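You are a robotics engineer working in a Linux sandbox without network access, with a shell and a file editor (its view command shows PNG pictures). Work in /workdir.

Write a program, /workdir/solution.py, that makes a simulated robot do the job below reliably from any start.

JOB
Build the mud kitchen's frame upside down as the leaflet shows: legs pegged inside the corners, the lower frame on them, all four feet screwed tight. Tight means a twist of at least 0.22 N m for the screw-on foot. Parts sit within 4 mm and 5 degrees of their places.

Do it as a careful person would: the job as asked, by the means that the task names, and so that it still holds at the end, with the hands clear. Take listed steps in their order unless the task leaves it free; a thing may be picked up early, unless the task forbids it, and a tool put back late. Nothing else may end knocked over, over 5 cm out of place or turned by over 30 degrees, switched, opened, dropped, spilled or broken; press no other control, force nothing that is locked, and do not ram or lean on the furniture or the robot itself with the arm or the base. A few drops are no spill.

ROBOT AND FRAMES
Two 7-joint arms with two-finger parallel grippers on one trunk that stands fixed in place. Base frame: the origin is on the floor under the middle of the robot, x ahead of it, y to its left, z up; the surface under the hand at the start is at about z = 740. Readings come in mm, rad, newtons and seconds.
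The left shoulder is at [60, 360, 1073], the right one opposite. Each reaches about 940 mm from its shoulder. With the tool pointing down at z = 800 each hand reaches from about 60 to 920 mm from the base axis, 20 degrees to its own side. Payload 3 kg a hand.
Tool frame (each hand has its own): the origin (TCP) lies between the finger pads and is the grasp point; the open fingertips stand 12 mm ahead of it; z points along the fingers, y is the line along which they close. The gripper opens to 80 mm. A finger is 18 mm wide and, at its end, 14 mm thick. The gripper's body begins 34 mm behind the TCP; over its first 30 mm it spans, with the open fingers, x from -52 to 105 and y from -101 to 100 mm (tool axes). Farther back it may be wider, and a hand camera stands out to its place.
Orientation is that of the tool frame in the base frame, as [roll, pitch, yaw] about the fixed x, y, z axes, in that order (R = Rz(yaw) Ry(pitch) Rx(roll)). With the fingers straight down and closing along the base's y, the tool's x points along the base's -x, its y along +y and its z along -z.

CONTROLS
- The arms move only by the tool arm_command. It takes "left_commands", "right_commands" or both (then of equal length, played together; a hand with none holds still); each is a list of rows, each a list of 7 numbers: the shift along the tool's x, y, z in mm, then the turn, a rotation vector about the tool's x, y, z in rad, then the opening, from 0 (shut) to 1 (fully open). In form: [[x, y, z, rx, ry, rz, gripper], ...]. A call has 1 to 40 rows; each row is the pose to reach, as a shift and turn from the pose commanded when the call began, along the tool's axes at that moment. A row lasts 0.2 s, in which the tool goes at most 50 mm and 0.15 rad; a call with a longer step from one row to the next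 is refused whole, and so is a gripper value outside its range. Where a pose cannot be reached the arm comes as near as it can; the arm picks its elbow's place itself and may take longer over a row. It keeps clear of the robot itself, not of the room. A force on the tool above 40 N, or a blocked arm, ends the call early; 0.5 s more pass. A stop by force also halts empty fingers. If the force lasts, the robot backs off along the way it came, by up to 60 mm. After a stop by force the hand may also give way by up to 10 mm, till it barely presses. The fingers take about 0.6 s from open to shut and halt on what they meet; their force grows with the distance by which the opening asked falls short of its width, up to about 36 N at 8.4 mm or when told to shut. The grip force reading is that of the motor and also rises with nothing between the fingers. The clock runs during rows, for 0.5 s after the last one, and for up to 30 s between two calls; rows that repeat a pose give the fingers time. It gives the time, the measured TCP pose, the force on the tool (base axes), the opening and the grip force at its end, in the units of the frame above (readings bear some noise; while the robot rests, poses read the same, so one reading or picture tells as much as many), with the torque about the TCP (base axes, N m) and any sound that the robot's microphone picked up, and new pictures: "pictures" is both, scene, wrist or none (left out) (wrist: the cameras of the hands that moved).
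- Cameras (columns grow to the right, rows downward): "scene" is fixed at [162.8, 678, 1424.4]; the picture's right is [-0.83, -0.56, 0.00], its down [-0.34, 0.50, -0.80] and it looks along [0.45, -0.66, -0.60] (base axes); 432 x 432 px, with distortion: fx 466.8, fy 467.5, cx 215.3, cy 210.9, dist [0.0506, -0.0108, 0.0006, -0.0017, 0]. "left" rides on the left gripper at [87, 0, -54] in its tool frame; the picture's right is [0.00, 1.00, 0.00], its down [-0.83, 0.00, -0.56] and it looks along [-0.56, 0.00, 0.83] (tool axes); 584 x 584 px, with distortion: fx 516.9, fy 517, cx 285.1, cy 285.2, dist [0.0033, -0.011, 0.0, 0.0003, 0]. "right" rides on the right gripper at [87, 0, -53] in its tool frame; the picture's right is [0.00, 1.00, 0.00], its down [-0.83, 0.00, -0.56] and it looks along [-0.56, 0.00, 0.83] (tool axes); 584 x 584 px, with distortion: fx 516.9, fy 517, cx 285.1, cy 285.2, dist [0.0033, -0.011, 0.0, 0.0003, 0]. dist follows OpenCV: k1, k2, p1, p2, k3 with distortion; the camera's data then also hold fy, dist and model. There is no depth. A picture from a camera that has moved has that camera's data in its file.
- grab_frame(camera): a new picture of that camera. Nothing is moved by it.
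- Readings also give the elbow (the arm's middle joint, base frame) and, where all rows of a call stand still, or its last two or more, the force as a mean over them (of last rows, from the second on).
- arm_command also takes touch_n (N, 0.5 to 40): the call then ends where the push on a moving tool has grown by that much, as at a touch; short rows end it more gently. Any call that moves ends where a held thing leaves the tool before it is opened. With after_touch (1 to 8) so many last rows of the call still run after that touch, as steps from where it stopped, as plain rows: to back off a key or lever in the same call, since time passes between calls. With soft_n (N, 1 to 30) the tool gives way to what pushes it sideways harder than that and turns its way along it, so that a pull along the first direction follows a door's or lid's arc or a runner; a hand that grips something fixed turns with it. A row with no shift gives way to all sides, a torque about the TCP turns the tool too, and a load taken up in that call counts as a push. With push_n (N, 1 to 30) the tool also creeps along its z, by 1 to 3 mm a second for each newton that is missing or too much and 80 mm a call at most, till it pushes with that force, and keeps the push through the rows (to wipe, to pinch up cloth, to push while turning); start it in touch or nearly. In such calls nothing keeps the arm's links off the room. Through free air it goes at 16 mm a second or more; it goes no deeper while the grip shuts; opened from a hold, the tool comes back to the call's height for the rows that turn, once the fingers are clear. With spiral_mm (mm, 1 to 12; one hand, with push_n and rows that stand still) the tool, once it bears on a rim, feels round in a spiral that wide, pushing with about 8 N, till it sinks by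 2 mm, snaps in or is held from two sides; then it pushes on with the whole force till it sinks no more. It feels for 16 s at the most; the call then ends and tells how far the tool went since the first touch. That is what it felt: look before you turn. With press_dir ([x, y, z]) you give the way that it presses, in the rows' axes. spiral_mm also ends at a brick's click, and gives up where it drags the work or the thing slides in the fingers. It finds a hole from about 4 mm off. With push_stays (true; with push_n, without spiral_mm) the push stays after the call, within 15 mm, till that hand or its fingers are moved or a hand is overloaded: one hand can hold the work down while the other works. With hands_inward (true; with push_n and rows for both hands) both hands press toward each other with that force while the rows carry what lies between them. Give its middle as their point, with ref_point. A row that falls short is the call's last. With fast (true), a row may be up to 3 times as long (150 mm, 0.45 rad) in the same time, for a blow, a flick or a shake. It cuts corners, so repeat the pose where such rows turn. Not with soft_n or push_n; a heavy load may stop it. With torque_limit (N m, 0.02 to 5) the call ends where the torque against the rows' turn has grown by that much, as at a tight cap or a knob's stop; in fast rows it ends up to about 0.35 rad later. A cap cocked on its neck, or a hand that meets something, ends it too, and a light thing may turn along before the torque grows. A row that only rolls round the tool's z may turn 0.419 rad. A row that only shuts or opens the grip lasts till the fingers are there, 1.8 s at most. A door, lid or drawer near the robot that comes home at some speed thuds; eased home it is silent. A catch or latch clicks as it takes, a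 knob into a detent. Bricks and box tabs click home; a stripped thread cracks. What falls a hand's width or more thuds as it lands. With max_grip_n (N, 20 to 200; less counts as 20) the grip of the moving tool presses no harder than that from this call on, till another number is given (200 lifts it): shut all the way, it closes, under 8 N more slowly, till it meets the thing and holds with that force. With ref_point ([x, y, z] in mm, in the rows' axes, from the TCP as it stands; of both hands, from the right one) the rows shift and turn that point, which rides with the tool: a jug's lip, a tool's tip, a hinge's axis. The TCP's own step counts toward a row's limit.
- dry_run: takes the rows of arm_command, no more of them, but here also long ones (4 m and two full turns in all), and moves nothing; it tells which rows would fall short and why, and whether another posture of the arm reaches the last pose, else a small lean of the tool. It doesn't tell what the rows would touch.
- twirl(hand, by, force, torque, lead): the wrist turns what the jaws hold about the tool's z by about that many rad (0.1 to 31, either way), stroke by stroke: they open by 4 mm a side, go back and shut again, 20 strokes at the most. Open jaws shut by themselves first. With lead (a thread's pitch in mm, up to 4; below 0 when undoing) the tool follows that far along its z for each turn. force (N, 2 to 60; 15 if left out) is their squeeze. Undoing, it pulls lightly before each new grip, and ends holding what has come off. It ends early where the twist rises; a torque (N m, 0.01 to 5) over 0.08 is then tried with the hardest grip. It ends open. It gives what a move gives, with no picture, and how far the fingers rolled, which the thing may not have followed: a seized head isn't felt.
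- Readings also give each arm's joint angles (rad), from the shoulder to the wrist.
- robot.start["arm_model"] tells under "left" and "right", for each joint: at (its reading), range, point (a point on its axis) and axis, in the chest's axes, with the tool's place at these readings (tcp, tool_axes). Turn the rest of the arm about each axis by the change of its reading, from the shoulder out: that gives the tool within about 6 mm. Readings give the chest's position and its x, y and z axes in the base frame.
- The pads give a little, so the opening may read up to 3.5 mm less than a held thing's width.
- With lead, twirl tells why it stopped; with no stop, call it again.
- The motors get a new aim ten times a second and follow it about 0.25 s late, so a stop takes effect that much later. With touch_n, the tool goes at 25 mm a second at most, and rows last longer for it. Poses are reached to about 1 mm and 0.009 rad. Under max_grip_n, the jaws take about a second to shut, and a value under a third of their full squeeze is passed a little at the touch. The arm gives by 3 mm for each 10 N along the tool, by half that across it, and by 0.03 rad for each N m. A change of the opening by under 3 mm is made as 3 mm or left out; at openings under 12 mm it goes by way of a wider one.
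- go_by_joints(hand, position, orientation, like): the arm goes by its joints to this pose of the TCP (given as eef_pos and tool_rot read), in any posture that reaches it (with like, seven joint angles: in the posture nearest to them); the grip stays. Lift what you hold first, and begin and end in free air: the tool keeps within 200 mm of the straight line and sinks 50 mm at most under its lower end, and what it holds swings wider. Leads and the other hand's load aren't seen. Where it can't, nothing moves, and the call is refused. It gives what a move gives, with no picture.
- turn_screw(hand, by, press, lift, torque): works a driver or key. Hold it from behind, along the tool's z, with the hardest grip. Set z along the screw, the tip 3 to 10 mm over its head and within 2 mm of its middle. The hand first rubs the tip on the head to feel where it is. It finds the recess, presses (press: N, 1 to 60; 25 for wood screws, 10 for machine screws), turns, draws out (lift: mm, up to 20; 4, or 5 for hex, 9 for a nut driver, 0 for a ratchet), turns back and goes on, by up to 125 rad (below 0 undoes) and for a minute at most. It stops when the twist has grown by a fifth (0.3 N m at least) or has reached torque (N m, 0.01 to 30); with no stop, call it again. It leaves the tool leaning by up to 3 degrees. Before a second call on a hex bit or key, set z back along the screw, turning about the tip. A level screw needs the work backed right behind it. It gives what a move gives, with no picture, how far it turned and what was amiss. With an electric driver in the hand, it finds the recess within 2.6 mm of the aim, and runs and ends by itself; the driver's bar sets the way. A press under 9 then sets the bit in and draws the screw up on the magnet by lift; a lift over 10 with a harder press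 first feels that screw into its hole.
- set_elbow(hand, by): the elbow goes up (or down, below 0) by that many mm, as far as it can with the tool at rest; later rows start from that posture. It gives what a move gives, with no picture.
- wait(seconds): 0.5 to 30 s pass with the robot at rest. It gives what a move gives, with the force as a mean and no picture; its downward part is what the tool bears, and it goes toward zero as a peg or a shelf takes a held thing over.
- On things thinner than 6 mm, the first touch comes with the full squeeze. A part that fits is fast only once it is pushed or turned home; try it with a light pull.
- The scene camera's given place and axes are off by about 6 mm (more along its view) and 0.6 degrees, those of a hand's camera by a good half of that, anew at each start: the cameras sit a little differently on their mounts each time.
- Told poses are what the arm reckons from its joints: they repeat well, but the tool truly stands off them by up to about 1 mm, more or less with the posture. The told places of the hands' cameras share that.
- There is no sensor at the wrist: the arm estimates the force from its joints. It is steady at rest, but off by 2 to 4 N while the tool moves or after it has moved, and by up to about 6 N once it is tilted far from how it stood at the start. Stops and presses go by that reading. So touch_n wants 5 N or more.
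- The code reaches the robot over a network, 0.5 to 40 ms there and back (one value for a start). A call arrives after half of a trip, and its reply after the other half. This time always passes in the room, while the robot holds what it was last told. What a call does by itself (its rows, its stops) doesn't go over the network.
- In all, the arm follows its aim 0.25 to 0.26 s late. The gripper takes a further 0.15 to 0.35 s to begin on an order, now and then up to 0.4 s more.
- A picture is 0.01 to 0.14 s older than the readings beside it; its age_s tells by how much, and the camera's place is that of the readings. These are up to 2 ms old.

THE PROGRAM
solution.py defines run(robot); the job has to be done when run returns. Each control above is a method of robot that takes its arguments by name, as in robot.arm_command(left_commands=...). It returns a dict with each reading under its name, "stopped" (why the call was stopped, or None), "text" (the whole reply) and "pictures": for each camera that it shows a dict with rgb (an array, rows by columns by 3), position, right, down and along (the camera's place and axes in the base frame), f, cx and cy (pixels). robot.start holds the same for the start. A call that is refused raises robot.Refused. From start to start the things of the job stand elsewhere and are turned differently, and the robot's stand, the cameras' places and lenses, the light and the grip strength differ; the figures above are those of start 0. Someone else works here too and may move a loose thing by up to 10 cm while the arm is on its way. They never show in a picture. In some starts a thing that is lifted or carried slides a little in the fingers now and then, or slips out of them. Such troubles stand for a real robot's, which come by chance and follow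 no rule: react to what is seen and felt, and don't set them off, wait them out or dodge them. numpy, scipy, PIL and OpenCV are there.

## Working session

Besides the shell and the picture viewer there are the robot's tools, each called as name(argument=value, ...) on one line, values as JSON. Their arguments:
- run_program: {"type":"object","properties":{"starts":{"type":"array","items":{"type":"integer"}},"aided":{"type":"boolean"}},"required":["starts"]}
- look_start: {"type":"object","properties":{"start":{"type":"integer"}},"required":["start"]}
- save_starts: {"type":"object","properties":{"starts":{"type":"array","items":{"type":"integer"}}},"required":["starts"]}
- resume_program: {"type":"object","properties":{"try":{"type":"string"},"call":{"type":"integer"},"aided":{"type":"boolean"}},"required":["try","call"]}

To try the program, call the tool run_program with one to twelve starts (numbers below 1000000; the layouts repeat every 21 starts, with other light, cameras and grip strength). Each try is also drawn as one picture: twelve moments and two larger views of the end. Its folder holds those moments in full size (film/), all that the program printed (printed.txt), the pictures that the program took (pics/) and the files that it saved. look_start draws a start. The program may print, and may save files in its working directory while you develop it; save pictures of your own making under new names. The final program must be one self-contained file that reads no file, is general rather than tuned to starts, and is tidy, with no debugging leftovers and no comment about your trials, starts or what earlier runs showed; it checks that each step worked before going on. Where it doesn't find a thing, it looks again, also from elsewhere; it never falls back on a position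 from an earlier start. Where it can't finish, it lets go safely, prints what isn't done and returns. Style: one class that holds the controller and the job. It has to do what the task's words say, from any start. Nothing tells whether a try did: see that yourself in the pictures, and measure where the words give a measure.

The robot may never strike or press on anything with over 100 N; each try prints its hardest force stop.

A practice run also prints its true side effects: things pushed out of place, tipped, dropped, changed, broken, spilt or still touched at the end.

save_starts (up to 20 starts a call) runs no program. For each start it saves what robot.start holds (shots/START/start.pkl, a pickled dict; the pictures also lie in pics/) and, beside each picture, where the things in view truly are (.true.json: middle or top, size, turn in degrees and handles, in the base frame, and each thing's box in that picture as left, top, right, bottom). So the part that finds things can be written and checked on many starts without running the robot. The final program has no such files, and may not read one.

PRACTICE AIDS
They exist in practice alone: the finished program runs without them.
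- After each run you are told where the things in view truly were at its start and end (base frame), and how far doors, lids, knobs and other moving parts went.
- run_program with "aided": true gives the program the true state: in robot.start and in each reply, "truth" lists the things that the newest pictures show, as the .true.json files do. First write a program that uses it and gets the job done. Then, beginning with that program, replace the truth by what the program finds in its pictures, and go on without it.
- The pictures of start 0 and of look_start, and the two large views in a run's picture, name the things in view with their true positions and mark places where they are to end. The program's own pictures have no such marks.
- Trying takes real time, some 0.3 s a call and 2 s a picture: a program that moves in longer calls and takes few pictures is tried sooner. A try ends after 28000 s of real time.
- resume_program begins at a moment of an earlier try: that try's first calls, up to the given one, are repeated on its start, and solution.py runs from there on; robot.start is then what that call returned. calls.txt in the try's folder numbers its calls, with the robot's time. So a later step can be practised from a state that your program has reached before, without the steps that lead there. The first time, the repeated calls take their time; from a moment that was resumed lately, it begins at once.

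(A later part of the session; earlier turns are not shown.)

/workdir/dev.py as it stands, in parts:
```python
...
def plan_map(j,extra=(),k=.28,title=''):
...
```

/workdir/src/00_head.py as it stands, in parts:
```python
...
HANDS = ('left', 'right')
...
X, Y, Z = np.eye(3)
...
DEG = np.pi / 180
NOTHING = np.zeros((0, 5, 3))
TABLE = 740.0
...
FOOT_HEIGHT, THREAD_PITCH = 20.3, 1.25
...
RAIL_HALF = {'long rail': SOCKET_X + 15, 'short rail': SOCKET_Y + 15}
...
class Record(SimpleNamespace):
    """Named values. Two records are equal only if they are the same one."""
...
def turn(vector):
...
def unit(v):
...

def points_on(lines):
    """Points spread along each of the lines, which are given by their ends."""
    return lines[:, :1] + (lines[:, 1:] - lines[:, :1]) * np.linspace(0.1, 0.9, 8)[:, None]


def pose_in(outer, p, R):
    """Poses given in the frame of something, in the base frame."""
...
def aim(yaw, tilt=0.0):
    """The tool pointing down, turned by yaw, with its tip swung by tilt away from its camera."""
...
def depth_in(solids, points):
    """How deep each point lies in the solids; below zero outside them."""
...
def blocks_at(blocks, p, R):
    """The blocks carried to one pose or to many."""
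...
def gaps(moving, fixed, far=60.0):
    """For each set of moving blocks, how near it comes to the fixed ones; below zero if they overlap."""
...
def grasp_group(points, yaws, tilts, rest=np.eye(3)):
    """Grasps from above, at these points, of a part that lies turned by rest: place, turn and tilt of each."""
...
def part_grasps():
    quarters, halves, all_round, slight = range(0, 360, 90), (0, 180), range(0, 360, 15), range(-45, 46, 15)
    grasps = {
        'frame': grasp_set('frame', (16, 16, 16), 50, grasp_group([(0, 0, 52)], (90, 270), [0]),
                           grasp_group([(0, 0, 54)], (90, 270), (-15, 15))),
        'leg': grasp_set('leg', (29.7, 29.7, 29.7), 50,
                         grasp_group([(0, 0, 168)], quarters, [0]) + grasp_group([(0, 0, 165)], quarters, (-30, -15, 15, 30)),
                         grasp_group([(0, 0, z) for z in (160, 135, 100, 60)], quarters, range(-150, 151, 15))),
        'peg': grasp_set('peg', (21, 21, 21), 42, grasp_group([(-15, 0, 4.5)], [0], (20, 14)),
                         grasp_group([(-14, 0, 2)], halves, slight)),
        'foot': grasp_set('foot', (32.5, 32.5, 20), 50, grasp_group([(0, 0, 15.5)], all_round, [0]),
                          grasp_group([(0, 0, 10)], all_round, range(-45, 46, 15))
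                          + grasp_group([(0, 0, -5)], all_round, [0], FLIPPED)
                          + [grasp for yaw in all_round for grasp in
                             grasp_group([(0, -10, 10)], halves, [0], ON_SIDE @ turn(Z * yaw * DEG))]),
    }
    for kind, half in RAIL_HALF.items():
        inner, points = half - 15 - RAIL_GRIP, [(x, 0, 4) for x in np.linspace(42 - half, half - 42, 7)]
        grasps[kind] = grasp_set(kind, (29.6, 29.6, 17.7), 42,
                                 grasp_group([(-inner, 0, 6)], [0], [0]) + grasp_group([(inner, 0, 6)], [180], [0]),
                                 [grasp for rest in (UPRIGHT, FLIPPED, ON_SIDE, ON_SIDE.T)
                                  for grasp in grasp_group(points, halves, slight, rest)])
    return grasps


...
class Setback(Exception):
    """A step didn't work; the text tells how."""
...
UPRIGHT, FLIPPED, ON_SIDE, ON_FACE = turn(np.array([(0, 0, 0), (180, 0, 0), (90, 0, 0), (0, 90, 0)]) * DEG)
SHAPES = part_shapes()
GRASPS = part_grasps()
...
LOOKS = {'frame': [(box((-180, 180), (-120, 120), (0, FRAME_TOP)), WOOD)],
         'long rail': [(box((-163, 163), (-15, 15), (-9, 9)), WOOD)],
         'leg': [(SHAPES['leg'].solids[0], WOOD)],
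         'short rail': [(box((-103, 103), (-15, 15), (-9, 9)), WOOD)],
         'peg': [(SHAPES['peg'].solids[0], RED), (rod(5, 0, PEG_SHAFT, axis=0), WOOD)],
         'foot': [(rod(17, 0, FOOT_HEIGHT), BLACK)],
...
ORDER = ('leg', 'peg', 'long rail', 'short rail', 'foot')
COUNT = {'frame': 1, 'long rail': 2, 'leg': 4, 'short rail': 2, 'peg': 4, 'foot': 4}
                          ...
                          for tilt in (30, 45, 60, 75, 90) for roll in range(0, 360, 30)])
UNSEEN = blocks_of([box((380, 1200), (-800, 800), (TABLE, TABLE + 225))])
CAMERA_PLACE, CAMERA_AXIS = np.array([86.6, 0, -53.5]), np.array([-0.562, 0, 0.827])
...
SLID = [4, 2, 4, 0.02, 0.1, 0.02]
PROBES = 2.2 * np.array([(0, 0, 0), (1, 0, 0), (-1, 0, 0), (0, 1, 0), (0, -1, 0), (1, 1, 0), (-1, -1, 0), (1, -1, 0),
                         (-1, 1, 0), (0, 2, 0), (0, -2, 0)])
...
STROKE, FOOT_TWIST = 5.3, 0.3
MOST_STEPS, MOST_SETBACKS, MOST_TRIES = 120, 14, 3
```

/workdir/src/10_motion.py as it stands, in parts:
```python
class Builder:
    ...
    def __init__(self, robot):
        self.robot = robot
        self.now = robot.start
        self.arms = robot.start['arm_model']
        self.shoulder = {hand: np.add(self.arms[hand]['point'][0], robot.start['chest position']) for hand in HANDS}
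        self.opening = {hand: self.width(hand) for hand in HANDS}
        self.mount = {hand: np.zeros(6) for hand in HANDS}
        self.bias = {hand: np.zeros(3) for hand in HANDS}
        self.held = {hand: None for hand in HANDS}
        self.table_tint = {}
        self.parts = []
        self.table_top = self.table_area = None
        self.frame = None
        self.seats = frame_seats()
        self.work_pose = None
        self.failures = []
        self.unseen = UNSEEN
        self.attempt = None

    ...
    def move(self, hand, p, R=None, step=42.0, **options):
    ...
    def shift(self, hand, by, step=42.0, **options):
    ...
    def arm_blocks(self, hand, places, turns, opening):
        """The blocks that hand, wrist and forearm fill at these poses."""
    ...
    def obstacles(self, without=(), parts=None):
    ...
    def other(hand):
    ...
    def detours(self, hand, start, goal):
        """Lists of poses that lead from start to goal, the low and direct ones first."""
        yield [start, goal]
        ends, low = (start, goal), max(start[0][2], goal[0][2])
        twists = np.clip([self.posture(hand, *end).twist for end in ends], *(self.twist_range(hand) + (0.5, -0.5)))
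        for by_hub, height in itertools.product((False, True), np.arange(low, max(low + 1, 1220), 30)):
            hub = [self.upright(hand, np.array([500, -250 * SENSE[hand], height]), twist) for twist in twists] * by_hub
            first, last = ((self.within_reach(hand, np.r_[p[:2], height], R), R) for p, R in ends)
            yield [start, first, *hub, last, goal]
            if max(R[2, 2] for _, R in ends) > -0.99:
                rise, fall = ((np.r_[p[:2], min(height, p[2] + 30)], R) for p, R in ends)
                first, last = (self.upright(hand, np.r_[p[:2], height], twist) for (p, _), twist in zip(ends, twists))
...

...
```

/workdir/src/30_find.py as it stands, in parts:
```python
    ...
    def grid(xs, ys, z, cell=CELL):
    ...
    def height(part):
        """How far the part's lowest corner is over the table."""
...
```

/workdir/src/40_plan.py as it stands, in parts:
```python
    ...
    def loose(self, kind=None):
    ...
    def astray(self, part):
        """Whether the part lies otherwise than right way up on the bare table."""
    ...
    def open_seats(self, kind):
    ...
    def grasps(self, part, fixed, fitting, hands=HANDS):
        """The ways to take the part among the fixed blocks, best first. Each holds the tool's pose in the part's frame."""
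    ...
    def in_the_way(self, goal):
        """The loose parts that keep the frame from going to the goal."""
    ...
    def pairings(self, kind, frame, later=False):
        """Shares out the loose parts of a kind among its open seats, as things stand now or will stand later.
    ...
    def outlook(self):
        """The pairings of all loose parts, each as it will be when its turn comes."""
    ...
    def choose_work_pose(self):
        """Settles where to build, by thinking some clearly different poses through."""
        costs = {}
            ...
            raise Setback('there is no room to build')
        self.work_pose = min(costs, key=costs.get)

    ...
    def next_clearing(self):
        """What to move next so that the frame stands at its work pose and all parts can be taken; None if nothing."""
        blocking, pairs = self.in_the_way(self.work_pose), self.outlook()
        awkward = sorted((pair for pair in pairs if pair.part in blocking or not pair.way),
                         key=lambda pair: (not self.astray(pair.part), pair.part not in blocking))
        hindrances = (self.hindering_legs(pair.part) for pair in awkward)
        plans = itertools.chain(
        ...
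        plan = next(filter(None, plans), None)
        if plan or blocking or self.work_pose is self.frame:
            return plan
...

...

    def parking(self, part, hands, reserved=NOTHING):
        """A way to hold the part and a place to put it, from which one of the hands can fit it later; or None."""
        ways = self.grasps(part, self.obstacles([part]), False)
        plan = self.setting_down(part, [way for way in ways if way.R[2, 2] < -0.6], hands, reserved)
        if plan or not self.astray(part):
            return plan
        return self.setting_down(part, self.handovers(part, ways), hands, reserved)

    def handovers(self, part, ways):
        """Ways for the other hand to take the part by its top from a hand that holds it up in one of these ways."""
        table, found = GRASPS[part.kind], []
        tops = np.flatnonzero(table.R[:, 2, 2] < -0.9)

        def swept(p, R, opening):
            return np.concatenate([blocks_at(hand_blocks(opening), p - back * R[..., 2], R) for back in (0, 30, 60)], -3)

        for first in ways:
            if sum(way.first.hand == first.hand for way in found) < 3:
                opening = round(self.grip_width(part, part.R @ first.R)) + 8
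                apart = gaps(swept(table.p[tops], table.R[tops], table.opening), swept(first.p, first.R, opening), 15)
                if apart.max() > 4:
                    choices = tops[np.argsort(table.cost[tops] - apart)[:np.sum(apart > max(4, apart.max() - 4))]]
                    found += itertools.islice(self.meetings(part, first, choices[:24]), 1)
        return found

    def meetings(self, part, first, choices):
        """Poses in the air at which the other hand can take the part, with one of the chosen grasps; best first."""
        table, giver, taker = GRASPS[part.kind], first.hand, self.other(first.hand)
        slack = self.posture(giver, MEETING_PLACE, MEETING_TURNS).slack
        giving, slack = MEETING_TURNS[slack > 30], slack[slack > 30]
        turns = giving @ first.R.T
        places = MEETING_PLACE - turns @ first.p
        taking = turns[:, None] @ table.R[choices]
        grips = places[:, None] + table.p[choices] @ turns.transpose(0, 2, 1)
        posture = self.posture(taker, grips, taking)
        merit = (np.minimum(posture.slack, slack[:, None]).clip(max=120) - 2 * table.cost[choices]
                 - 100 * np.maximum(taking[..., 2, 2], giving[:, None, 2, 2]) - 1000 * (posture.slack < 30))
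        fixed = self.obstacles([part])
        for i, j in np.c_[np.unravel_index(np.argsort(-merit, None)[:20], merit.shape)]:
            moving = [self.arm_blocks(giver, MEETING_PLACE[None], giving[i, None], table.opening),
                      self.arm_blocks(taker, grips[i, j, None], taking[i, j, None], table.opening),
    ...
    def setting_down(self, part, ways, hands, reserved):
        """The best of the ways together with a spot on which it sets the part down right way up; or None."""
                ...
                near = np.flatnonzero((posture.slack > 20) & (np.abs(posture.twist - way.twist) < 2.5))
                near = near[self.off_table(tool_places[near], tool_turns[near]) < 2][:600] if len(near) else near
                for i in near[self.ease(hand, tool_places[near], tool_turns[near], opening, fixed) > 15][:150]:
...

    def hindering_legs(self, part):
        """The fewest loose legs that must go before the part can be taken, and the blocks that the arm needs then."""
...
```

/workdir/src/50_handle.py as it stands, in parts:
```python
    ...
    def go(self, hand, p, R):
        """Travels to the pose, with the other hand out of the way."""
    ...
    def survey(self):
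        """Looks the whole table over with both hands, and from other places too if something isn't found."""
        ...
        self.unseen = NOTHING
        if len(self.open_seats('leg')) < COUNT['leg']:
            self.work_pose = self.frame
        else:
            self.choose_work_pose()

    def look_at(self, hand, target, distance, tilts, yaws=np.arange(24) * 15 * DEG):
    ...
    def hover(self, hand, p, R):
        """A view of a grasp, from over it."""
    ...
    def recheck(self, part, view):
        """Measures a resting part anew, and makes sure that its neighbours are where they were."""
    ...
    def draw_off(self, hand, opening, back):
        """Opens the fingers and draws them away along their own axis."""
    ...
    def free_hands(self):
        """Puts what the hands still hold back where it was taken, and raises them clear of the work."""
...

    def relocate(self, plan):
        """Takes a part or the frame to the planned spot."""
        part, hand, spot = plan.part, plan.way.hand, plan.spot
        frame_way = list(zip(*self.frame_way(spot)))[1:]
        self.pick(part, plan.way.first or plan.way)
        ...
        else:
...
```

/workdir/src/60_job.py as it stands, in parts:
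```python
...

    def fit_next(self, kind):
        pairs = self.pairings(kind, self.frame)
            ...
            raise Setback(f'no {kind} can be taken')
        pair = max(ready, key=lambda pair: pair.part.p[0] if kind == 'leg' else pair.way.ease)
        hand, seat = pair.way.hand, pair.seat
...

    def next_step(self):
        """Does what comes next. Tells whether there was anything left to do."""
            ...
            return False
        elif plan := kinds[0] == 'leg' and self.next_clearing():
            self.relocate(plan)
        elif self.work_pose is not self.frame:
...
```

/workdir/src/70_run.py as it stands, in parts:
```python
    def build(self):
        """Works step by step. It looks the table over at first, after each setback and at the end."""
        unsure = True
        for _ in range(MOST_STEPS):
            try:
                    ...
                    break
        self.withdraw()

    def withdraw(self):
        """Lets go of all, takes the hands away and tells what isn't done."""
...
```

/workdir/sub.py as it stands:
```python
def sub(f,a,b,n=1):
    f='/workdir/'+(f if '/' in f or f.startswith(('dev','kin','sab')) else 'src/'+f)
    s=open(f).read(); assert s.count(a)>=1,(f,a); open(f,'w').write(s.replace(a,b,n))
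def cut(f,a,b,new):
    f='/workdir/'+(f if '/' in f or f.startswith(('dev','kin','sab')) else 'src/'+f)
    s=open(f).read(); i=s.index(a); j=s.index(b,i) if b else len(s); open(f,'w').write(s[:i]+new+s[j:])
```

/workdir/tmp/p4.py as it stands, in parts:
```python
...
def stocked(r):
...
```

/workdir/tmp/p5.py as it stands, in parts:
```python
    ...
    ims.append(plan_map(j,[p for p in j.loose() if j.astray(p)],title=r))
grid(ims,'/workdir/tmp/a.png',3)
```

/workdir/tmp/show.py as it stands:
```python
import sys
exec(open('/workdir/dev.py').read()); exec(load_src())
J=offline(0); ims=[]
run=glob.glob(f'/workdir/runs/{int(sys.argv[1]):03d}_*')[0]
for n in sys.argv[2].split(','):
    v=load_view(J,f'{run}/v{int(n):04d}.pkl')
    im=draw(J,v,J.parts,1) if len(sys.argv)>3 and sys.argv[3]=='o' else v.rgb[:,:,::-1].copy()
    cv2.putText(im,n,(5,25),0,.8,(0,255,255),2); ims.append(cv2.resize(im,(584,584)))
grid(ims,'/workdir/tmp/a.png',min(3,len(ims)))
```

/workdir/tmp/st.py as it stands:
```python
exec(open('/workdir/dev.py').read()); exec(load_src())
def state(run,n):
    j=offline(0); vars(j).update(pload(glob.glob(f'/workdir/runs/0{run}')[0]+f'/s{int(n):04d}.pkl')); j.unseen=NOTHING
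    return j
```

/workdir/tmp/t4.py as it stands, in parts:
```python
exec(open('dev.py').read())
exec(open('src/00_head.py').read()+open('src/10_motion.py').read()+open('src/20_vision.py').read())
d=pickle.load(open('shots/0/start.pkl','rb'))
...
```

```bash
cd /workdir; cp -r src bak/src_030; cat > tmp/e1.py <<'EOF'
import sys; sys.path.insert(0,'/workdir')
from sub import *
cut('00_head.py',"                          grasp_group([(0, 0, 10)], all_round, range(-45, 46, 15))","    }\n    for kind, half in RAIL_HALF",
"""                          grasp_group([(0, 0, 15)], all_round, slight) + grasp_group([(0, 0, -5)], all_round, [0], FLIPPED)
                          + grasp_group([(0, 0, 9)], all_round, (-90, -75, -60, 60, 75, 90))),
""")
sub('00_head.py',"[(x, 0, 4) for x in","[(x, 0, 6) for x in")
sub('00_head.py',"grasp_group([(-14, 0, 2)], halves, slight)","grasp_group([(-14, 0, 4.5)], halves, slight)")
sub('00_head.py',"UNSEEN = blocks_of","""PRESS_TURNS = np.array([aim(yaw * DEG, tilt * DEG) for tilt in (0, 15, -15, 30, 42) for yaw in range(0, 360, 20)])
UNSEEN = blocks_of""")
sub('00_head.py',"MOST_STEPS, MOST_SETBACKS, MOST_TRIES = 120, 14, 3","MOST_STEPS, MOST_SETBACKS, MOST_STALLS, MOST_TRIES = 120, 16, 5, 3")
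sub('10_motion.py',"""        for by_hub, height in itertools.product((False, True), np.arange(low, max(low + 1, 1220), 30)):""",
"""        for by_hub, height in itertools.product((False, True), np.r_[low, low + 8, low + 30:1220:30]):""")
cut('40_plan.py',"    def parking(self","    def handovers(self",'''    def parking(self, part, hands, reserved=NOTHING):
        """A way to hold the part and a place to put it, from which one of the hands can fit it later; or None."""
        ways = self.grasps(part, self.obstacles([part]), False)
        return self.setting_down(part, [way for way in ways if way.R[2, 2] < -0.6], hands, reserved)

    def retrieval(self, part, hands):
        """The plainest move that brings an awkward part nearer to being fitted by one of the hands; or None."""
        ways = self.grasps(part, self.obstacles([part]), False)
        if plan := self.parking(part, hands) or self.tipping(part, ways):
            return plan
        passes = self.handovers(part, ways)
        return (self.setting_down(part, passes, hands, NOTHING)
                or self.astray(part) and (self.parking(part, None) or self.setting_down(part, passes, None, NOTHING))
                or self.dragging(part))

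    def tipping(self, part, ways):
        """For a foot that stands on its rim, a way to lean it so far that it settles right way up; or None."""
        if part.kind != 'foot' or abs(part.R[2, 2]) > 0.5:
            return None
        axis, middle = unit(np.cross(part.R[:, 2], Z)), pose_in(part, FOOT_HEIGHT / 2 * Z, UPRIGHT)[0]
        R = turn(axis * 60 * DEG) @ part.R
        spot = Record(kind='foot', p=middle - FOOT_HEIGHT / 2 * R[:, 2], R=R)
        spot.p[2] -= self.height(spot)
        for way in ways:
            p, R = pose_in(spot, way.p, way.R)
            if self.ease(way.hand, p[None], R[None], GRASPS['foot'].opening, self.obstacles([part]))[0] > 0:
                return Record(part=part, way=way, spot=spot)
        return None

    def dragging(self, part):
        """A fingertip's press on a part that lies on the table, and a spot to slide it to where it can be taken; or None."""
        def handy(spot):
            return sum(way.ease > 15 for way in self.grasps(spot, fixed, False)) >= 4

        fixed, body = self.obstacles([part]), LOOKS[part.kind][0][0].corners
        corners, sizes = pose_in(part, body, UPRIGHT)[0], np.ptp(body, axis=0)
        if corners[:, 2].max() > TABLE + 40 or handy(part):
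            return None
        length = part.R[:, sizes.argmax()] * Z.choose((1, 0)) * max(sizes.max() / 2 - 20, 0)
        points = np.r_[corners.mean(0)[:2], corners[:, 2].max()] + np.outer((0, 0.5, -0.5, 1, -1), length)
        turns = np.tile(PRESS_TURNS, (len(points), 1, 1))
        places = np.repeat(points, len(PRESS_TURNS), 0) - turns @ (12 * Z)
        places[:, 2] += 9 * np.abs(turns[:, 2, 0])
        for length, direction in itertools.product(range(40, 250, 30), turn(Z * np.arange(0, 360, 20)[:, None] * DEG) @ X):
            shifts = np.outer(np.linspace(0, length, length // 10 + 1), direction)
            spot = Record(kind=part.kind, p=part.p + shifts[-1], R=part.R)
            room = gaps(blocks_at(SHAPES[part.kind].blocks, part.p + shifts, part.R[None].repeat(len(shifts), 0)), fixed)
            if (room.min() > min(room[0], 5) - 1 and depth_in([self.table_top], corners + shifts[-1]).min() > 15
                    and handy(spot)):
                for hand in HANDS:
                    ease = np.min([self.ease(hand, places + shift, turns, 0, fixed) for shift in shifts[::3]], 0)
                    for i in np.flatnonzero(ease > min(ease.max() / 2, 15) * (ease.max() > 0)):
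                        if (part, hand, -i) not in self.failures:
                            press = Record(hand=hand, p=(places[i] - part.p) @ part.R, R=part.R.T @ turns[i], index=-i)
                            return Record(part=part, way=None, press=press, spot=spot)
        return None

'''.replace("Z.choose((1, 0))","(1, 1, 0)"))
sub('40_plan.py',"tool_turns[near]) < 2][:600]","tool_turns[near]) < 3][:600]")
sub('40_plan.py',"""        awkward = sorted((pair for pair in pairs if pair.part in blocking or not pair.way),
                         key=lambda pair: (not self.astray(pair.part), pair.part not in blocking))""",
"""        awkward = sorted((pair for pair in pairs if pair.part in blocking or not pair.way),
                         key=lambda pair: pair.part not in blocking)""")
sub('50_handle.py',"""        if len(self.open_seats('leg')) < COUNT['leg']:
            self.work_pose = self.frame
        else:
            self.choose_work_pose()
""","""        self.work_pose, self.sited = self.frame, len(self.open_seats('leg')) < COUNT['leg']
""")
sub('40_plan.py',"        self.work_pose = min(costs, key=costs.get)","        self.work_pose, self.sited = min(costs, key=costs.get), True")
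sub('00_head.py',"        self.work_pose = None\n","        self.work_pose, self.sited = None, False\n")
cut('50_handle.py',"    def relocate(self, plan):","        frame_way =",'''    def drag(self, part, press, spot):
        """Presses the shut fingers on the part, slides it over the table to the spot, and checks that it has come along."""
        hand = press.hand
        self.attempt = part, hand, press.index
        self.opening[hand] = 0
        self.recheck(part, self.hover(hand, *pose_in(part, press.p, press.R)))
        p, R = pose_in(part, press.p, press.R)
        self.go(hand, p - 30 * R[:, 2], R)
        self.move(hand, p - 8 * R[:, 2], R, step=12)
        self.move(hand, p + 6 * R[:, 2], R, step=3, touch_n=6)
        self.shift(hand, (spot.p - part.p) * (1, 1, 0), step=6, push_n=10)
        self.draw_off(hand, 0, 50)
        part.p = spot.p
        self.recheck(part, self.hover(hand, *pose_in(part, press.p, press.R)))

    def relocate(self, plan):
        """Takes a part or the frame to the planned spot."""
        if not plan.way:
            self.drag(plan.part, plan.press, plan.spot)
            return
        part, hand, spot = plan.part, plan.way.hand, plan.spot
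''')
cut('60_job.py',"    def fit_next(self, kind):","        pair = max(ready",'''    def next_righting(self):
        """How to deal with a part that has fallen over or onto something; None if there is none or no way to."""
        kinds = {part.kind for part in self.loose() if self.astray(part)}
        pairs = (pair for kind in ORDER if kind in kinds for pair in self.pairings(kind, self.work_pose))
        return next(filter(None, (self.retrieval(pair.part, pair.hands) for pair in pairs if self.astray(pair.part))), None)

    def fit_next(self, kind):
        pairs = self.pairings(kind, self.frame)
        if not pairs:
            raise Setback(f'a {kind} is missing')
        ready = [pair for pair in pairs if pair.way]
        if not ready:
            plans = itertools.chain((self.parking(pair.part, pair.hands) for pair in pairs),
                                    (self.retrieval(pair.part, pair.hands) for pair in pairs))
            if plan := next(filter(None, plans), None):
                self.relocate(plan)
                return
            raise Setback(f'no {kind} can be taken')
''')
sub('60_job.py',"""        elif plan := kinds[0] == 'leg' and self.next_clearing():
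""","""        elif plan := self.next_righting():
            self.relocate(plan)
        elif not self.sited:
            self.choose_work_pose()
        elif plan := kinds[0] == 'leg' and self.next_clearing():
""")
cut('60_job.py',"        unsure = True\n        for _ in range(MOST_STEPS)","        self.withdraw()",'''        unsure, stalls = True, 0
        for _ in range(MOST_STEPS):
            try:
                if unsure:
                    self.free_hands()
                    self.survey()
                self.attempt = None
                worked = self.next_step()
                if unsure and not worked:
                    break
                unsure, stalls = not worked, 0
            except (Setback, self.robot.Refused) as setback:
                print(f'setback: {setback}')
                self.failures.append(self.attempt)
                unsure, stalls = True, stalls + 1
                if len(self.failures) > MOST_SETBACKS or stalls > MOST_STALLS:
                    break
''')
EOF
python3 tmp/e1.py; cat > tmp/p7.py <<'EOF'
exec(open('/workdir/tmp/p4.py').read().split("if __name__")[0])
exec(open('/workdir/tmp/st.py').read().split('\n',1)[1])
def tilt(R): return np.degrees(np.arccos(-R[2,2].clip(-1,1)))
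for r in sys.argv[1:]:
    j=state(*r.split(':')) if ':' in r else stocked(r); j.work_pose=j.frame
    for k in range(10):
        t=time.time(); plan=j.next_righting()
        if not plan: break
        p=plan.part; w=plan.way; s=f'{r} {p.kind} {p.p.round()} up{p.R[2,2]:.1f} {time.time()-t:.0f}s '
        if not w: s+=f'DRAG {plan.press.hand} {plan.press.p.round()} tilt {tilt(p.R@plan.press.R):.0f} by {(plan.spot.p-p.p).round()}'
        else:
            f=w.first or w; s+=f"{'PASS' if w.first else 'TIP' if plan.spot.R[2,2]<.99 else 'PARK'} {f.hand} {f.p.round()} {tilt(p.R@f.R):.0f} > {plan.spot.p.round()} {w.p} {tilt(plan.spot.R@w.R):.0f}"
        print(s,flush=True); p.p,p.R=plan.spot.p,plan.spot.R
        if w and p.R[2,2]<.99: p.p,p.R=np.r_[p.p[:2],TABLE],np.eye(3)
    for p in j.loose():
        if j.astray(p): print(r,'  LEFT',p.kind,p.p.round(),p.R[2],len(j.grasps(p,j.obstacles([p]),False)),'%.0fs'%(time.time()-t),flush=True)
EOF
export OMP_NUM_THREADS=1 OPENBLAS_NUM_THREADS=1; (python3 tmp/p7.py 30_start57:433 29_start4{2,3,4,5,6,7} > tmp/o1 2>&1 &  python3 tmp/p7.py 29_start{48,49,50,51,52,53} > tmp/o2 2>&1; wait); cat tmp/o1 tmp/o2
```

```text
Traceback (most recent call last):
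  File "/workdir/tmp/p7.py", line 7, in <module>
    t=time.time(); plan=j.next_righting()
                        ^^^^^^^^^^^^^^^
AttributeError: 'Builder' object has no attribute 'next_righting'
Traceback (most recent call last):
  File "/workdir/tmp/p7.py", line 7, in <module>
    t=time.time(); plan=j.next_righting()
                        ^^^^^^^^^^^^^^^
AttributeError: 'Builder' object has no attribute 'next_righting'Traceback (most recent call last):
  File "/workdir/tmp/e1.py", line 84, in <module>
    sub('00_head.py',"        self.work_pose = None\n","        self.work_pose, self.sited = None, False\n")
    ~~~^^^^^^^^^^^^^^^^^^^^^^^^^^^^^^^^^^^^^^^^^^^^^^^^^^^^^^^^^^^^^^^^^^^^^^^^^^^^^^^^^^^^^^^^^^^^^^^^^^^^^
  File "/workdir/sub.py", line 3, in sub
    s=open(f).read(); assert s.count(a)>=1,(f,a); open(f,'w').write(s.replace(a,b,n))
                             ^^^^^^^^^^^^^
AssertionError: ('/workdir/src/00_head.py', '        self.work_pose = None\n')
```

```bash
cd /workdir; cp bak/src_030/*.py src/; sed -i "s/sub('00_head.py',\"        self.work_pose = None/sub('10_motion.py',\"        self.work_pose = None/" tmp/e1.py; python3 tmp/e1.py || exit; export OMP_NUM_THREADS=1 OPENBLAS_NUM_THREADS=1; (timeout 540 python3 tmp/p7.py 30_start57:433 29_start4{2,3,4,5,6,7} > tmp/o1 2>&1 &  timeout 540 python3 tmp/p7.py 29_start{48,49,50,51,52,53} > tmp/o2 2>&1; wait); cat tmp/o1 tmp/o2
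```

```text
Traceback (most recent call last):
  File "/workdir/tmp/e1.py", line 133, in <module>
    cut('60_job.py',"        unsure = True\n        for _ in range(MOST_STEPS)","        self.withdraw()",'''        unsure, stalls = True, 0
    ~~~^^^^^^^^^^^^^^^^^^^^^^^^^^^^^^^^^^^^^^^^^^^^^^^^^^^^^^^^^^^^^^^^^^^^^^^^^^^^^^^^^^^^^^^^^^^^^^^^^^^^^^^^^^^^^^^^^^^^^^^^^^^^^^^^^^^^^^
  File "/workdir/sub.py", line 6, in cut
    s=open(f).read(); i=s.index(a); j=s.index(b,i) if b else len(s); open(f,'w').write(s[:i]+new+s[j:])
                        ~~~~~~~^^^
ValueError: substring not found
```

```bash
cd /workdir; grep -n "unsure" src/60_job.py; sed -n '/def build/,/def withdraw/p' src/60_job.py | cat -A | cut -c1-110 | head -8; cat src/70_run.py | head -40
```

```text
    def build(self):
        """Works step by step. It looks the table over at first, after each setback and at the end."""
        unsure = True
        for _ in range(MOST_STEPS):
            try:
                if unsure:
                    self.free_hands()
                    self.survey()
                self.attempt = None
                worked = self.next_step()
                if unsure and not worked:
                    break
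                unsure = not worked
            except (Setback, self.robot.Refused) as setback:
                print(f'setback: {setback}')
                self.failures.append(self.attempt)
                unsure = True
                if len(self.failures) > MOST_SETBACKS:
                    break
        self.withdraw()

    def withdraw(self):
        """Lets go of all, takes the hands away and tells what isn't done."""
        for _ in range(2):
            with contextlib.suppress(Setback, self.robot.Refused):
                self.free_hands()
                for hand in HANDS:
                    self.go_home(hand)
        left = [f"{count} of {COUNT[kind]} for '{kind}'" for kind in ORDER
                if (count := sum(seat.kind == kind and not seat.done for seat in self.seats))]
        print('not done: ' + ', '.join(left) if left else 'done')
```

```bash
cd /workdir; cp bak/src_030/*.py src/; sed -i "s/cut('60_job.py',\"        unsure = True/cut('70_run.py',\"        unsure = True/" tmp/e1.py; python3 tmp/e1.py || exit; export OMP_NUM_THREADS=1 OPENBLAS_NUM_THREADS=1; (timeout 540 python3 tmp/p7.py 30_start57:433 29_start4{2,3,4,5,6,7} > tmp/o1 2>&1 &  timeout 540 python3 tmp/p7.py 29_start{48,49,50,51,52,53} > tmp/o2 2>&1; wait); cat tmp/o1 tmp/o2
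```

```text
30_start57:433 long rail [ 627. -515.  749.] up-1.0 0s PASS right [-0.  0. -6.] 0 > [480. 300. 749.] [40.5  0.   6. ] 15
29_start42 short rail [519.  46. 755.] up1.0 0s PARK right [62. -0.  6.] 10 > [600. 180. 749.] [61.5 -0.   6. ] 0
29_start43 leg [729.  57. 765.] up0.2 2s PASS right [  0.  -0. 100.] 2 > [720. 450. 740.] [  0.   0. 165.] 15
29_start43   LEFT short rail [ 596. -174.  755.] [-0.  1. -0.] 0 0s
Traceback (most recent call last):
  File "/workdir/tmp/p7.py", line 5, in <module>
    j=state(*r.split(':')) if ':' in r else stocked(r); j.work_pose=j.frame
                                            ~~~~~~~^^^
  File "<string>", line 4, in stocked
  File "<string>", line 10, in load_case
IndexError: list index out of range
29_start48 leg [ 664. -414.  756.] up0.0 1s PASS right [ -0.  -0. 135.] 0 > [510. 150. 740.] [  0.   0. 165.] 15
29_start48 long rail [ 801. -395.  749.] up-1.0 0s PASS right [-0.  0. -6.] 0 > [780. 600. 749.] [40.5  0.   6. ] 15
29_start48   LEFT leg [952. 331. 755.] [-0.  1. -0.] 0 0s
29_start49 foot [763. 300. 757.] up-0.0 1s DRAG left [ 1. 31. 13.] tilt 15 by [12. 69.  0.]
29_start49   LEFT long rail [ 522. -443.  755.] [ 0.    1.   -0.01] 22 1s
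29_start49   LEFT foot [775. 369. 757.] [ 0.  1. -0.] 6 1s
29_start50   LEFT foot [ 759. -241.  757.] [0. 1. 0.] 0 1s
29_start51   LEFT leg [869. 267. 755.] [ 0.  1. -0.] 0 0s
29_start52 long rail [ 602. -655.  755.] up-0.0 0s PASS right [-0.  6.  0.] 0 > [780. 150. 749.] [87.5  0.   6. ] 0
29_start52 foot [ 747. -689.  757.] up-0.0 0s TIP right [-0.  0.  9.] 15 > [ 750. -685.  748.] [-0.  0.  9.] 45
29_start53 long rail [530. 421. 754.] up0.0 0s PASS left [0. 6. 0.] 0 > [ 810. -510.  749.] [-87.5   0.    6. ] 0
29_start53 foot [ 729. -474.  760.] up-1.0 1s PASS right [0. 0. 5.] 0 > [780. 300. 740.] [ 0.   0.  15.5] 0
29_start53   LEFT leg [798. 130. 755.] [-0.  1. -0.] 0 0s
```

```bash
cd /workdir; cat > tmp/p8.py <<'EOF'
exec(open('/workdir/tmp/p4.py').read().split("if __name__")[0])
ims=[]
for r in sys.argv[1:]:
    j=stocked(r); ims.append(plan_map(j,[p for p in j.loose() if j.astray(p)],title=r))
    for part in j.loose():
        if j.astray(part) and not j.retrieval(part,HANDS):
            fixed=j.obstacles([part]); corners=pose_in(part,LOOKS[part.kind][0][0].corners,UPRIGHT)[0]
            n=[0,0,0,0]
            for length, direction in itertools.product(range(40, 250, 30), turn(Z * np.arange(0, 360, 20)[:, None] * DEG) @ X):
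                shifts = np.outer(np.linspace(0, length, length // 10 + 1), direction)
                spot = Record(kind=part.kind, p=part.p + shifts[-1], R=part.R)
                room = gaps(blocks_at(SHAPES[part.kind].blocks, part.p + shifts, part.R[None].repeat(len(shifts), 0)), fixed)
                a=room.min() > min(room[0], 5) - 1; b=a and depth_in([j.table_top], corners + shifts[-1]).min() > 15
                g=j.grasps(spot,fixed,False) if b else []
                n=np.add(n,[a,b,len(g)>0,sum(w.ease>15 for w in g)>=4])
            print(r,part.kind,part.p.round(),'top %.0f room0 %.0f'%(corners[:,2].max(),room[0]),n,'ways',len(j.grasps(part,fixed,False)))
grid(ims,'/workdir/tmp/a.png',3)
EOF
python3 tmp/p8.py 29_start{43,48,49,50,51,53}
```

```text
29_start43 short rail [ 596. -174.  755.] top 770 room0 8 [10  3  0  0] ways 0
29_start48 leg [952. 331. 755.] top 770 room0 13 [16 15  0  0] ways 0
29_start49 long rail [ 522. -443.  755.] top 770 room0 25 [76 23 23 23] ways 22
29_start50 foot [ 759. -241.  757.] top 774 room0 60 [69 69 14  0] ways 0
29_start51 leg [869. 267. 755.] top 770 room0 52 [90 39  1  0] ways 0
29_start53 leg [798. 130. 755.] top 770 room0 0 [3 3 1 0] ways 0
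```

View /workdir/tmp/a.png

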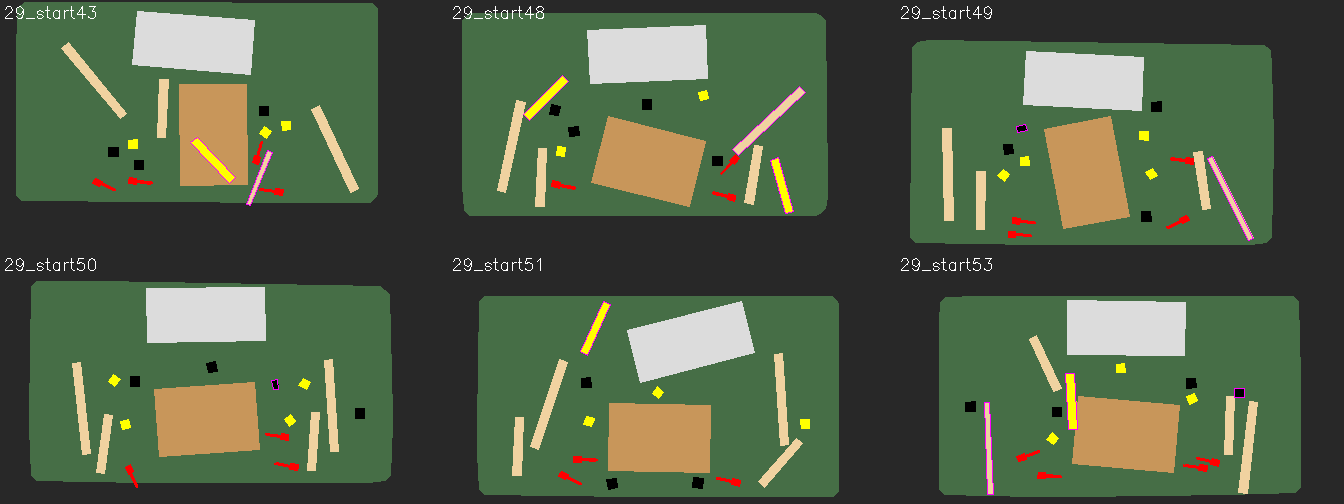

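```bash
cd /workdir; cat > tmp/e2.py <<'EOF'
import sys; sys.path.insert(0,'/workdir')
from sub import *
cut('40_plan.py',"    def retrieval(self","    def handovers(self",'''    def retrieval(self, part, hands):
        """The plainest move that brings an awkward part nearer to being fitted by one of the hands; or None."""
        ways = self.grasps(part, self.obstacles([part]), False)
        if plan := self.parking(part, hands) or self.tipping(part, ways):
            return plan
        passes = self.handovers(part, ways)
        light = [other for other in self.loose() if other.kind != 'leg' or self.astray(other)]
        return (self.setting_down(part, passes, hands, NOTHING)
                or self.astray(part) and (self.parking(part, None) or self.setting_down(part, passes, None, NOTHING))
                or self.making_room(part, self.outlook()) or self.dragging(part, []) or self.dragging(part, light))

    def tipping(self, part, ways):
        """For a foot that stands on its rim, a way to lean it so far that it settles right way up; or None."""
        if part.kind != 'foot' or abs(part.R[2, 2]) > 0.5:
            return None
        axis, middle = unit(np.cross(part.R[:, 2], Z)), pose_in(part, FOOT_HEIGHT / 2 * Z, UPRIGHT)[0]
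        for lean, way in itertools.product((75, 60, 45), ways):
            R = turn(axis * lean * DEG) @ part.R
            spot = Record(kind='foot', p=middle - FOOT_HEIGHT / 2 * R[:, 2], R=R)
            spot.p[2] -= self.height(spot)
            p, R = pose_in(spot, way.p[None], way.R[None])
            if self.ease(way.hand, p, R, GRASPS['foot'].opening, self.obstacles([part]))[0] > 0:
                return Record(part=part, way=way, spot=spot)
        return None

    def dragging(self, part, pushed):
        """A fingertip's press on a low part, and a spot where it can be taken to slide it to; or None.

        On its way it may shove the pushed parts along.
        """
        def handy(spot):
            return sum(way.ease > 8 for way in self.grasps(spot, firm, False)) >= 2

        fixed, firm, body = self.obstacles([part]), self.obstacles([part] + pushed), LOOKS[part.kind][0][0].corners
        corners, sizes = pose_in(part, body, UPRIGHT)[0], np.ptp(body, axis=0)
        if corners[:, 2].max() > TABLE + 40 or handy(part):
            return None
        reach = part.R[:, sizes.argmax()] * (1, 1, 0) * max(sizes.max() / 2 - 20, 0)
        points = np.r_[corners.mean(0)[:2], corners[:, 2].max()] + np.outer((0, 0.5, -0.5, 1, -1), reach)
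        turns = np.tile(PRESS_TURNS, (len(points), 1, 1))
        places = np.repeat(points, len(PRESS_TURNS), 0) - 12 * turns[:, :, 2] + 9 * np.abs(turns[:, 2, :1]) * Z
        presses = {hand: np.flatnonzero(self.ease(hand, places, turns, 0, fixed) > 0) for hand in HANDS}
        for length, direction in itertools.product(range(40, 280, 30), turn(Z * np.arange(18)[:, None] * 20 * DEG) @ X):
            shifts = np.outer(range(0, length + 1, 10), direction)
            spot = Record(kind=part.kind, p=part.p + shifts[-1], R=part.R)
            room = gaps(blocks_at(SHAPES[part.kind].blocks, part.p + shifts, np.array([part.R] * len(shifts))), firm)
            inside = depth_in([self.table_top], corners.mean(0) + shifts[-1])
            if room.min() > min(room[0], 5) - 1 and inside > 70 and handy(spot):
                for hand, index in presses.items():
                    ease = np.min([self.ease(hand, places[index] + by, turns[index], 0, fixed) for by in shifts[1::3]], 0)
                    for i in index[ease > max(0, min(ease.max(initial=0) / 2, 15))]:
                        if (part, hand, -i) not in self.failures:
                            press = Record(hand=hand, p=(places[i] - part.p) @ part.R, R=part.R.T @ turns[i], index=-i)
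                            return Record(part=part, way=None, press=press, spot=spot)
        return None

''')
cut('40_plan.py',"    def hindering_legs(self",None,'''    def making_room(self, part, pairs):
        """How to put aside one of the fewest loose parts that keep the hands from this one; or None."""
        others = [other for other in self.loose() if other is not part]
        choices = []
        for way in self.grasps(part, self.obstacles(self.loose()), False)[:60]:
            p, R = pose_in(part, way.p, way.R)
            places = p - np.outer((0, 45, 100), R[:, 2])
            blocks = self.arm_blocks(way.hand, places, np.array([R] * 3), GRASPS[part.kind].opening)
            choices.append(([other for other in others if gaps(blocks, self.obstacles(parts=[other])).min() < 4],
                            np.concatenate(blocks)))
        hindering, room = min(choices, key=lambda choice: len(choice[0]), default=([], NOTHING))
        return first_of(self.parking(pair.part, pair.hands, room) for pair in pairs if pair.part in hindering)
''')
cut('40_plan.py',"        hindrances = (","        if plan or blocking",'''        plan = (first_of(self.parking(pair.part, pair.hands) for pair in awkward)
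                or first_of(self.making_room(pair.part, pairs) for pair in awkward)
                or first_of(self.parking(part, hands=None) for part in blocking))
''')
sub('00_head.py',"def points_on(lines):","""def first_of(plans):
    return next(filter(None, plans), None)


def points_on(lines):""")
cut('60_job.py',"    def next_righting(self):","        pair = max(ready",'''    def next_righting(self, kind):
        """How to deal with a fallen part that is of this kind or in the frame's way; None if there is nothing to do."""
        fallen = [part for part in self.loose(kind) + self.in_the_way(self.work_pose) if self.astray(part)]
        pairs = self.outlook() if fallen else []
        return first_of(self.retrieval(pair.part, pair.hands) for pair in pairs if pair.part in fallen)

    def fit_next(self, kind):
        pairs = self.pairings(kind, self.frame)
        if not pairs:
            raise Setback(f'a {kind} is missing')
        ready = [pair for pair in pairs if pair.way]
        if not ready:
            plan = (first_of(self.parking(pair.part, pair.hands) for pair in pairs)
                    or first_of(self.retrieval(pair.part, pair.hands) for pair in pairs))
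            if not plan:
                raise Setback(f'no {kind} can be taken')
            self.relocate(plan)
            return
''')
sub('60_job.py',"self.next_righting():","self.next_righting(kinds[0]):")
sub('tmp/p7.py',"plan=j.next_righting()","plan=first_of(j.next_righting(k) for k in ORDER)")
EOF
python3 tmp/e2.py || exit; export OMP_NUM_THREADS=1 OPENBLAS_NUM_THREADS=1; (timeout 540 python3 tmp/p7.py  29_start4{3,6,7,8} > tmp/o1 2>&1 &  timeout 540 python3 tmp/p7.py 29_start{49,50,51,53} > tmp/o2 2>&1; wait); cat tmp/o1 tmp/o2; ls runs/029_start44/*.pkl | tail -2; tail -5 runs/029_start44/log.txt | cut -c1-200; cat runs/029_start44/printed.txt | tail -3
```

```text
29_start43 leg [729.  57. 765.] up0.2 2s PASS right [  0.  -0. 100.] 2 > [720. 450. 740.] [  0.   0. 165.] 15
29_start43 short rail [ 596. -174.  755.] up-0.0 1s DRAG left [ 4. 30. -4.] tilt 30 by [-12. -69.   0.]
29_start43 short rail [ 584. -242.  755.] up-0.0 0s PASS left [-20.   6.  -0.] 15 > [ 600. -330.  749.] [-61.5   0.    6. ] 15
29_start46 leg [845. -79. 754.] up0.5 1s PARK right [ -0.  -0. 160.] 14 > [810. -30. 740.] [ -0.  -0. 160.] 45
29_start46 short rail [ 548. -299.  761.] up1.0 0s PARK right [-0. -0.  6.] 8 > [ 570. -360.  749.] [-0. -0.  6.] 15
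29_start46 foot [519. 122. 760.] up-1.0 1s PASS left [-0. -0.  5.] 0 > [570. 180. 740.] [ 0.   0.  15.5] 0
29_start47 leg [814.  30. 754.] up0.0 1s DRAG left [-30.  -1.  17.] tilt 15 by [-54. -45.   0.]
29_start47 leg [760. -15. 754.] up0.0 1s DRAG left [-30.  -1.  17.] tilt 15 by [ 20. -35.   0.]
29_start47 leg [780. -49. 754.] up0.0 1s PASS right [ -1.   0. 135.] 2 > [ 480. -240.  740.] [  0.   0. 168.] 0
29_start47   LEFT foot [749. 153. 757.] [-0. -1.  0.] 0 3s
29_start47   LEFT leg [871.  57. 755.] [-1.    0.03 -0.  ] 0 3s
29_start48 long rail [708. 526. 749.] up1.0 1s PARK left [41.  0.  6.] 0 > [690. 600. 749.] [40.5  0.   6. ] 0
29_start48 leg [952. 331. 755.] up-0.0 1s PARK left [ -0.   3. 160.] 45 > [780. 540. 740.] [ -0.     3.07 160.  ] 45
29_start48 leg [ 664. -414.  756.] up0.0 1s PASS right [ -0.  -0. 135.] 0 > [510. 150. 740.] [  0.   0. 165.] 15
29_start48   LEFT long rail [ 801. -395.  749.] [ 0. -0. -1.] 25 1s
29_start49 foot [763. 300. 757.] up-0.0 2s DRAG left [-3. 31. 11.] tilt 15 by [31. 26.  0.]
29_start49   LEFT long rail [ 522. -443.  755.] [ 0.    1.   -0.01] 22 1s
29_start49   LEFT foot [794. 326. 757.] [ 0.  1. -0.] 2 1s
29_start50 leg [ 760. -337.  740.] up1.0 1s PARK right [ -0.  -0. 168.] 0 > [ 810. -510.  740.] [ -0.  -0. 168.] 0
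29_start50 foot [ 759. -241.  757.] up0.0 0s TIP right [0. 8. 9.] 21 > [ 759. -238.  752.] [0.   8.23 9.  ] 33
29_start51 leg [869. 267. 755.] up-0.0 1s DRAG left [ 3. 30. 15.] tilt 30 by [-95. 165.   0.]
29_start51 leg [774. 431. 755.] up-0.0 1s PASS left [-0.  0. 60.] 0 > [750. -90. 740.] [  0.   0. 168.] 0
29_start53 short rail [833. 219. 748.] up1.0 1s PARK left [41. -0.  6.] 0 > [840. 300. 749.] [41.   -0.    6.09] 0
29_start53 leg [798. 130. 755.] up-0.0 1s PASS left [-0.  2. 60.] 15 > [750. -30. 740.] [  0.   0. 165.] 15
29_start53 long rail [530. 421. 754.] up0.0 0s PASS left [0. 6. 0.] 0 > [ 810. -510.  749.] [-87.5   0.    6. ] 0
29_start53 foot [ 729. -474.  760.] up-1.0 1s PASS right [0. 0. 5.] 0 > [570. 330. 740.] [ 0.   0.  15.5] 0
runs/029_start44/v0071.pkl
runs/029_start44/v0078.pkl
 #75 136s set_jaws<let_go l n1 p[517.8, 435.2, 753.3] F[-0.7, 1.2, 0.4] w42.5 q[-0.1  0.5 -0.   2.5  0.1  0.2 -0.1]    
 #76 138s let_go<put_down l n3 p[516.9, 434.5, 808.4] F[-0.2, 1.6, 0.5] w42.5 q[-0.1  0.3 -0.   2.5  0.   0.3 -0.1]    
 #77 138s go<hover l n2 p[492.8, 432.8, 865.3] F[0.2, 1.4, 0.7] w42.5 q[-0.1  0.1 -0.1  2.6  0.   0.4 -0. ]    
 #78 look l hover<put_down<put_down
    fit short rail [547.02 438.83 748.94] d[2.28 1.56 0.  ] r[ 0.   -0.   -0.52] q0.04 n70
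  File "solution.py", line 1261, in recheck
    raise Setback(f"the {part.kind} isn't where it was")
<run_path>.Setback: the short rail isn't where it was
```

```bash
cd /workdir; grep -n "short rail\|SETBACK" runs/029_start44/log.txt | cut -c1-150 | tail; cat show.py | head -20; python3 show.py 29_start44 65,71,78 o 2>&1 | tail -3; ls runs/029_start44/v00[67]*
```

```text
45:   LOOSE short rail [544.21 437.77 748.95] up [ 0. -0.  1.] q0.93
46:   LOOSE short rail [ 594.85 -344.29  748.71] up [0. 0. 1.] q0.96
93:PICK short rail left [544.21 437.77 748.95] tilt 0 ease 29
97:    fit short rail [544.74 437.28 748.94] d[ 0.53 -0.5  -0.02] r[-0.    0.01 -0.01] q0.94 n152
104:    fit short rail [544.99 436.1  780.91] d[ 0.16 -0.57  0.  ] r[0.02 0.04 0.36] q0.03 n3
105:    fit short rail [545.46 436.29 780.28] d[ 0.62 -0.39 -0.63] r[ 0.03 -0.3   0.04] q0.03 n2
106:SETBACK the short rail sits badly in the fingers
115:    fit short rail [547.02 438.83 748.94] d[2.28 1.56 0.  ] r[ 0.   -0.   -0.52] q0.04 n70
# show.py RUNDIR n1,n2 [o|f] [x0,y0,x1,y1]   o: overlay, f: overlay only
import sys
exec(open('/workdir/dev.py').read()); exec(load_src())
J=offline(0); ims=[]
run=glob.glob(f'/workdir/runs/0{sys.argv[1]}*')[0]
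for n in sys.argv[2].split(','):
    f=min(glob.glob(run+'/v*.pkl'),key=lambda f:abs(int(f[-8:-4])-int(n)))
    v=load_view(J,f)
    im=draw(J,v,J.parts,2) if len(sys.argv)>3 and sys.argv[3]=='o' else cv2.resize(v.rgb[:,:,::-1],None,fx=2,fy=2,interpolation=cv2.INTER_CUBIC)
    if len(sys.argv)>4:
        x0,y0,x1,y1=[2*int(x) for x in sys.argv[4].split(',')]; im=im[y0:y1,x0:x1]
    im=cv2.resize(im,(520,int(520*im.shape[0]/im.shape[1])),interpolation=cv2.INTER_AREA)
    cv2.putText(im,f[-8:-4],(5,25),0,.8,(0,255,255),2); ims.append(im)
grid(ims,'/workdir/tmp/a.png',min(3,len(ims)))
runs/029_start44/v0065.pkl
runs/029_start44/v0071.pkl
runs/029_start44/v0078.pkl
```

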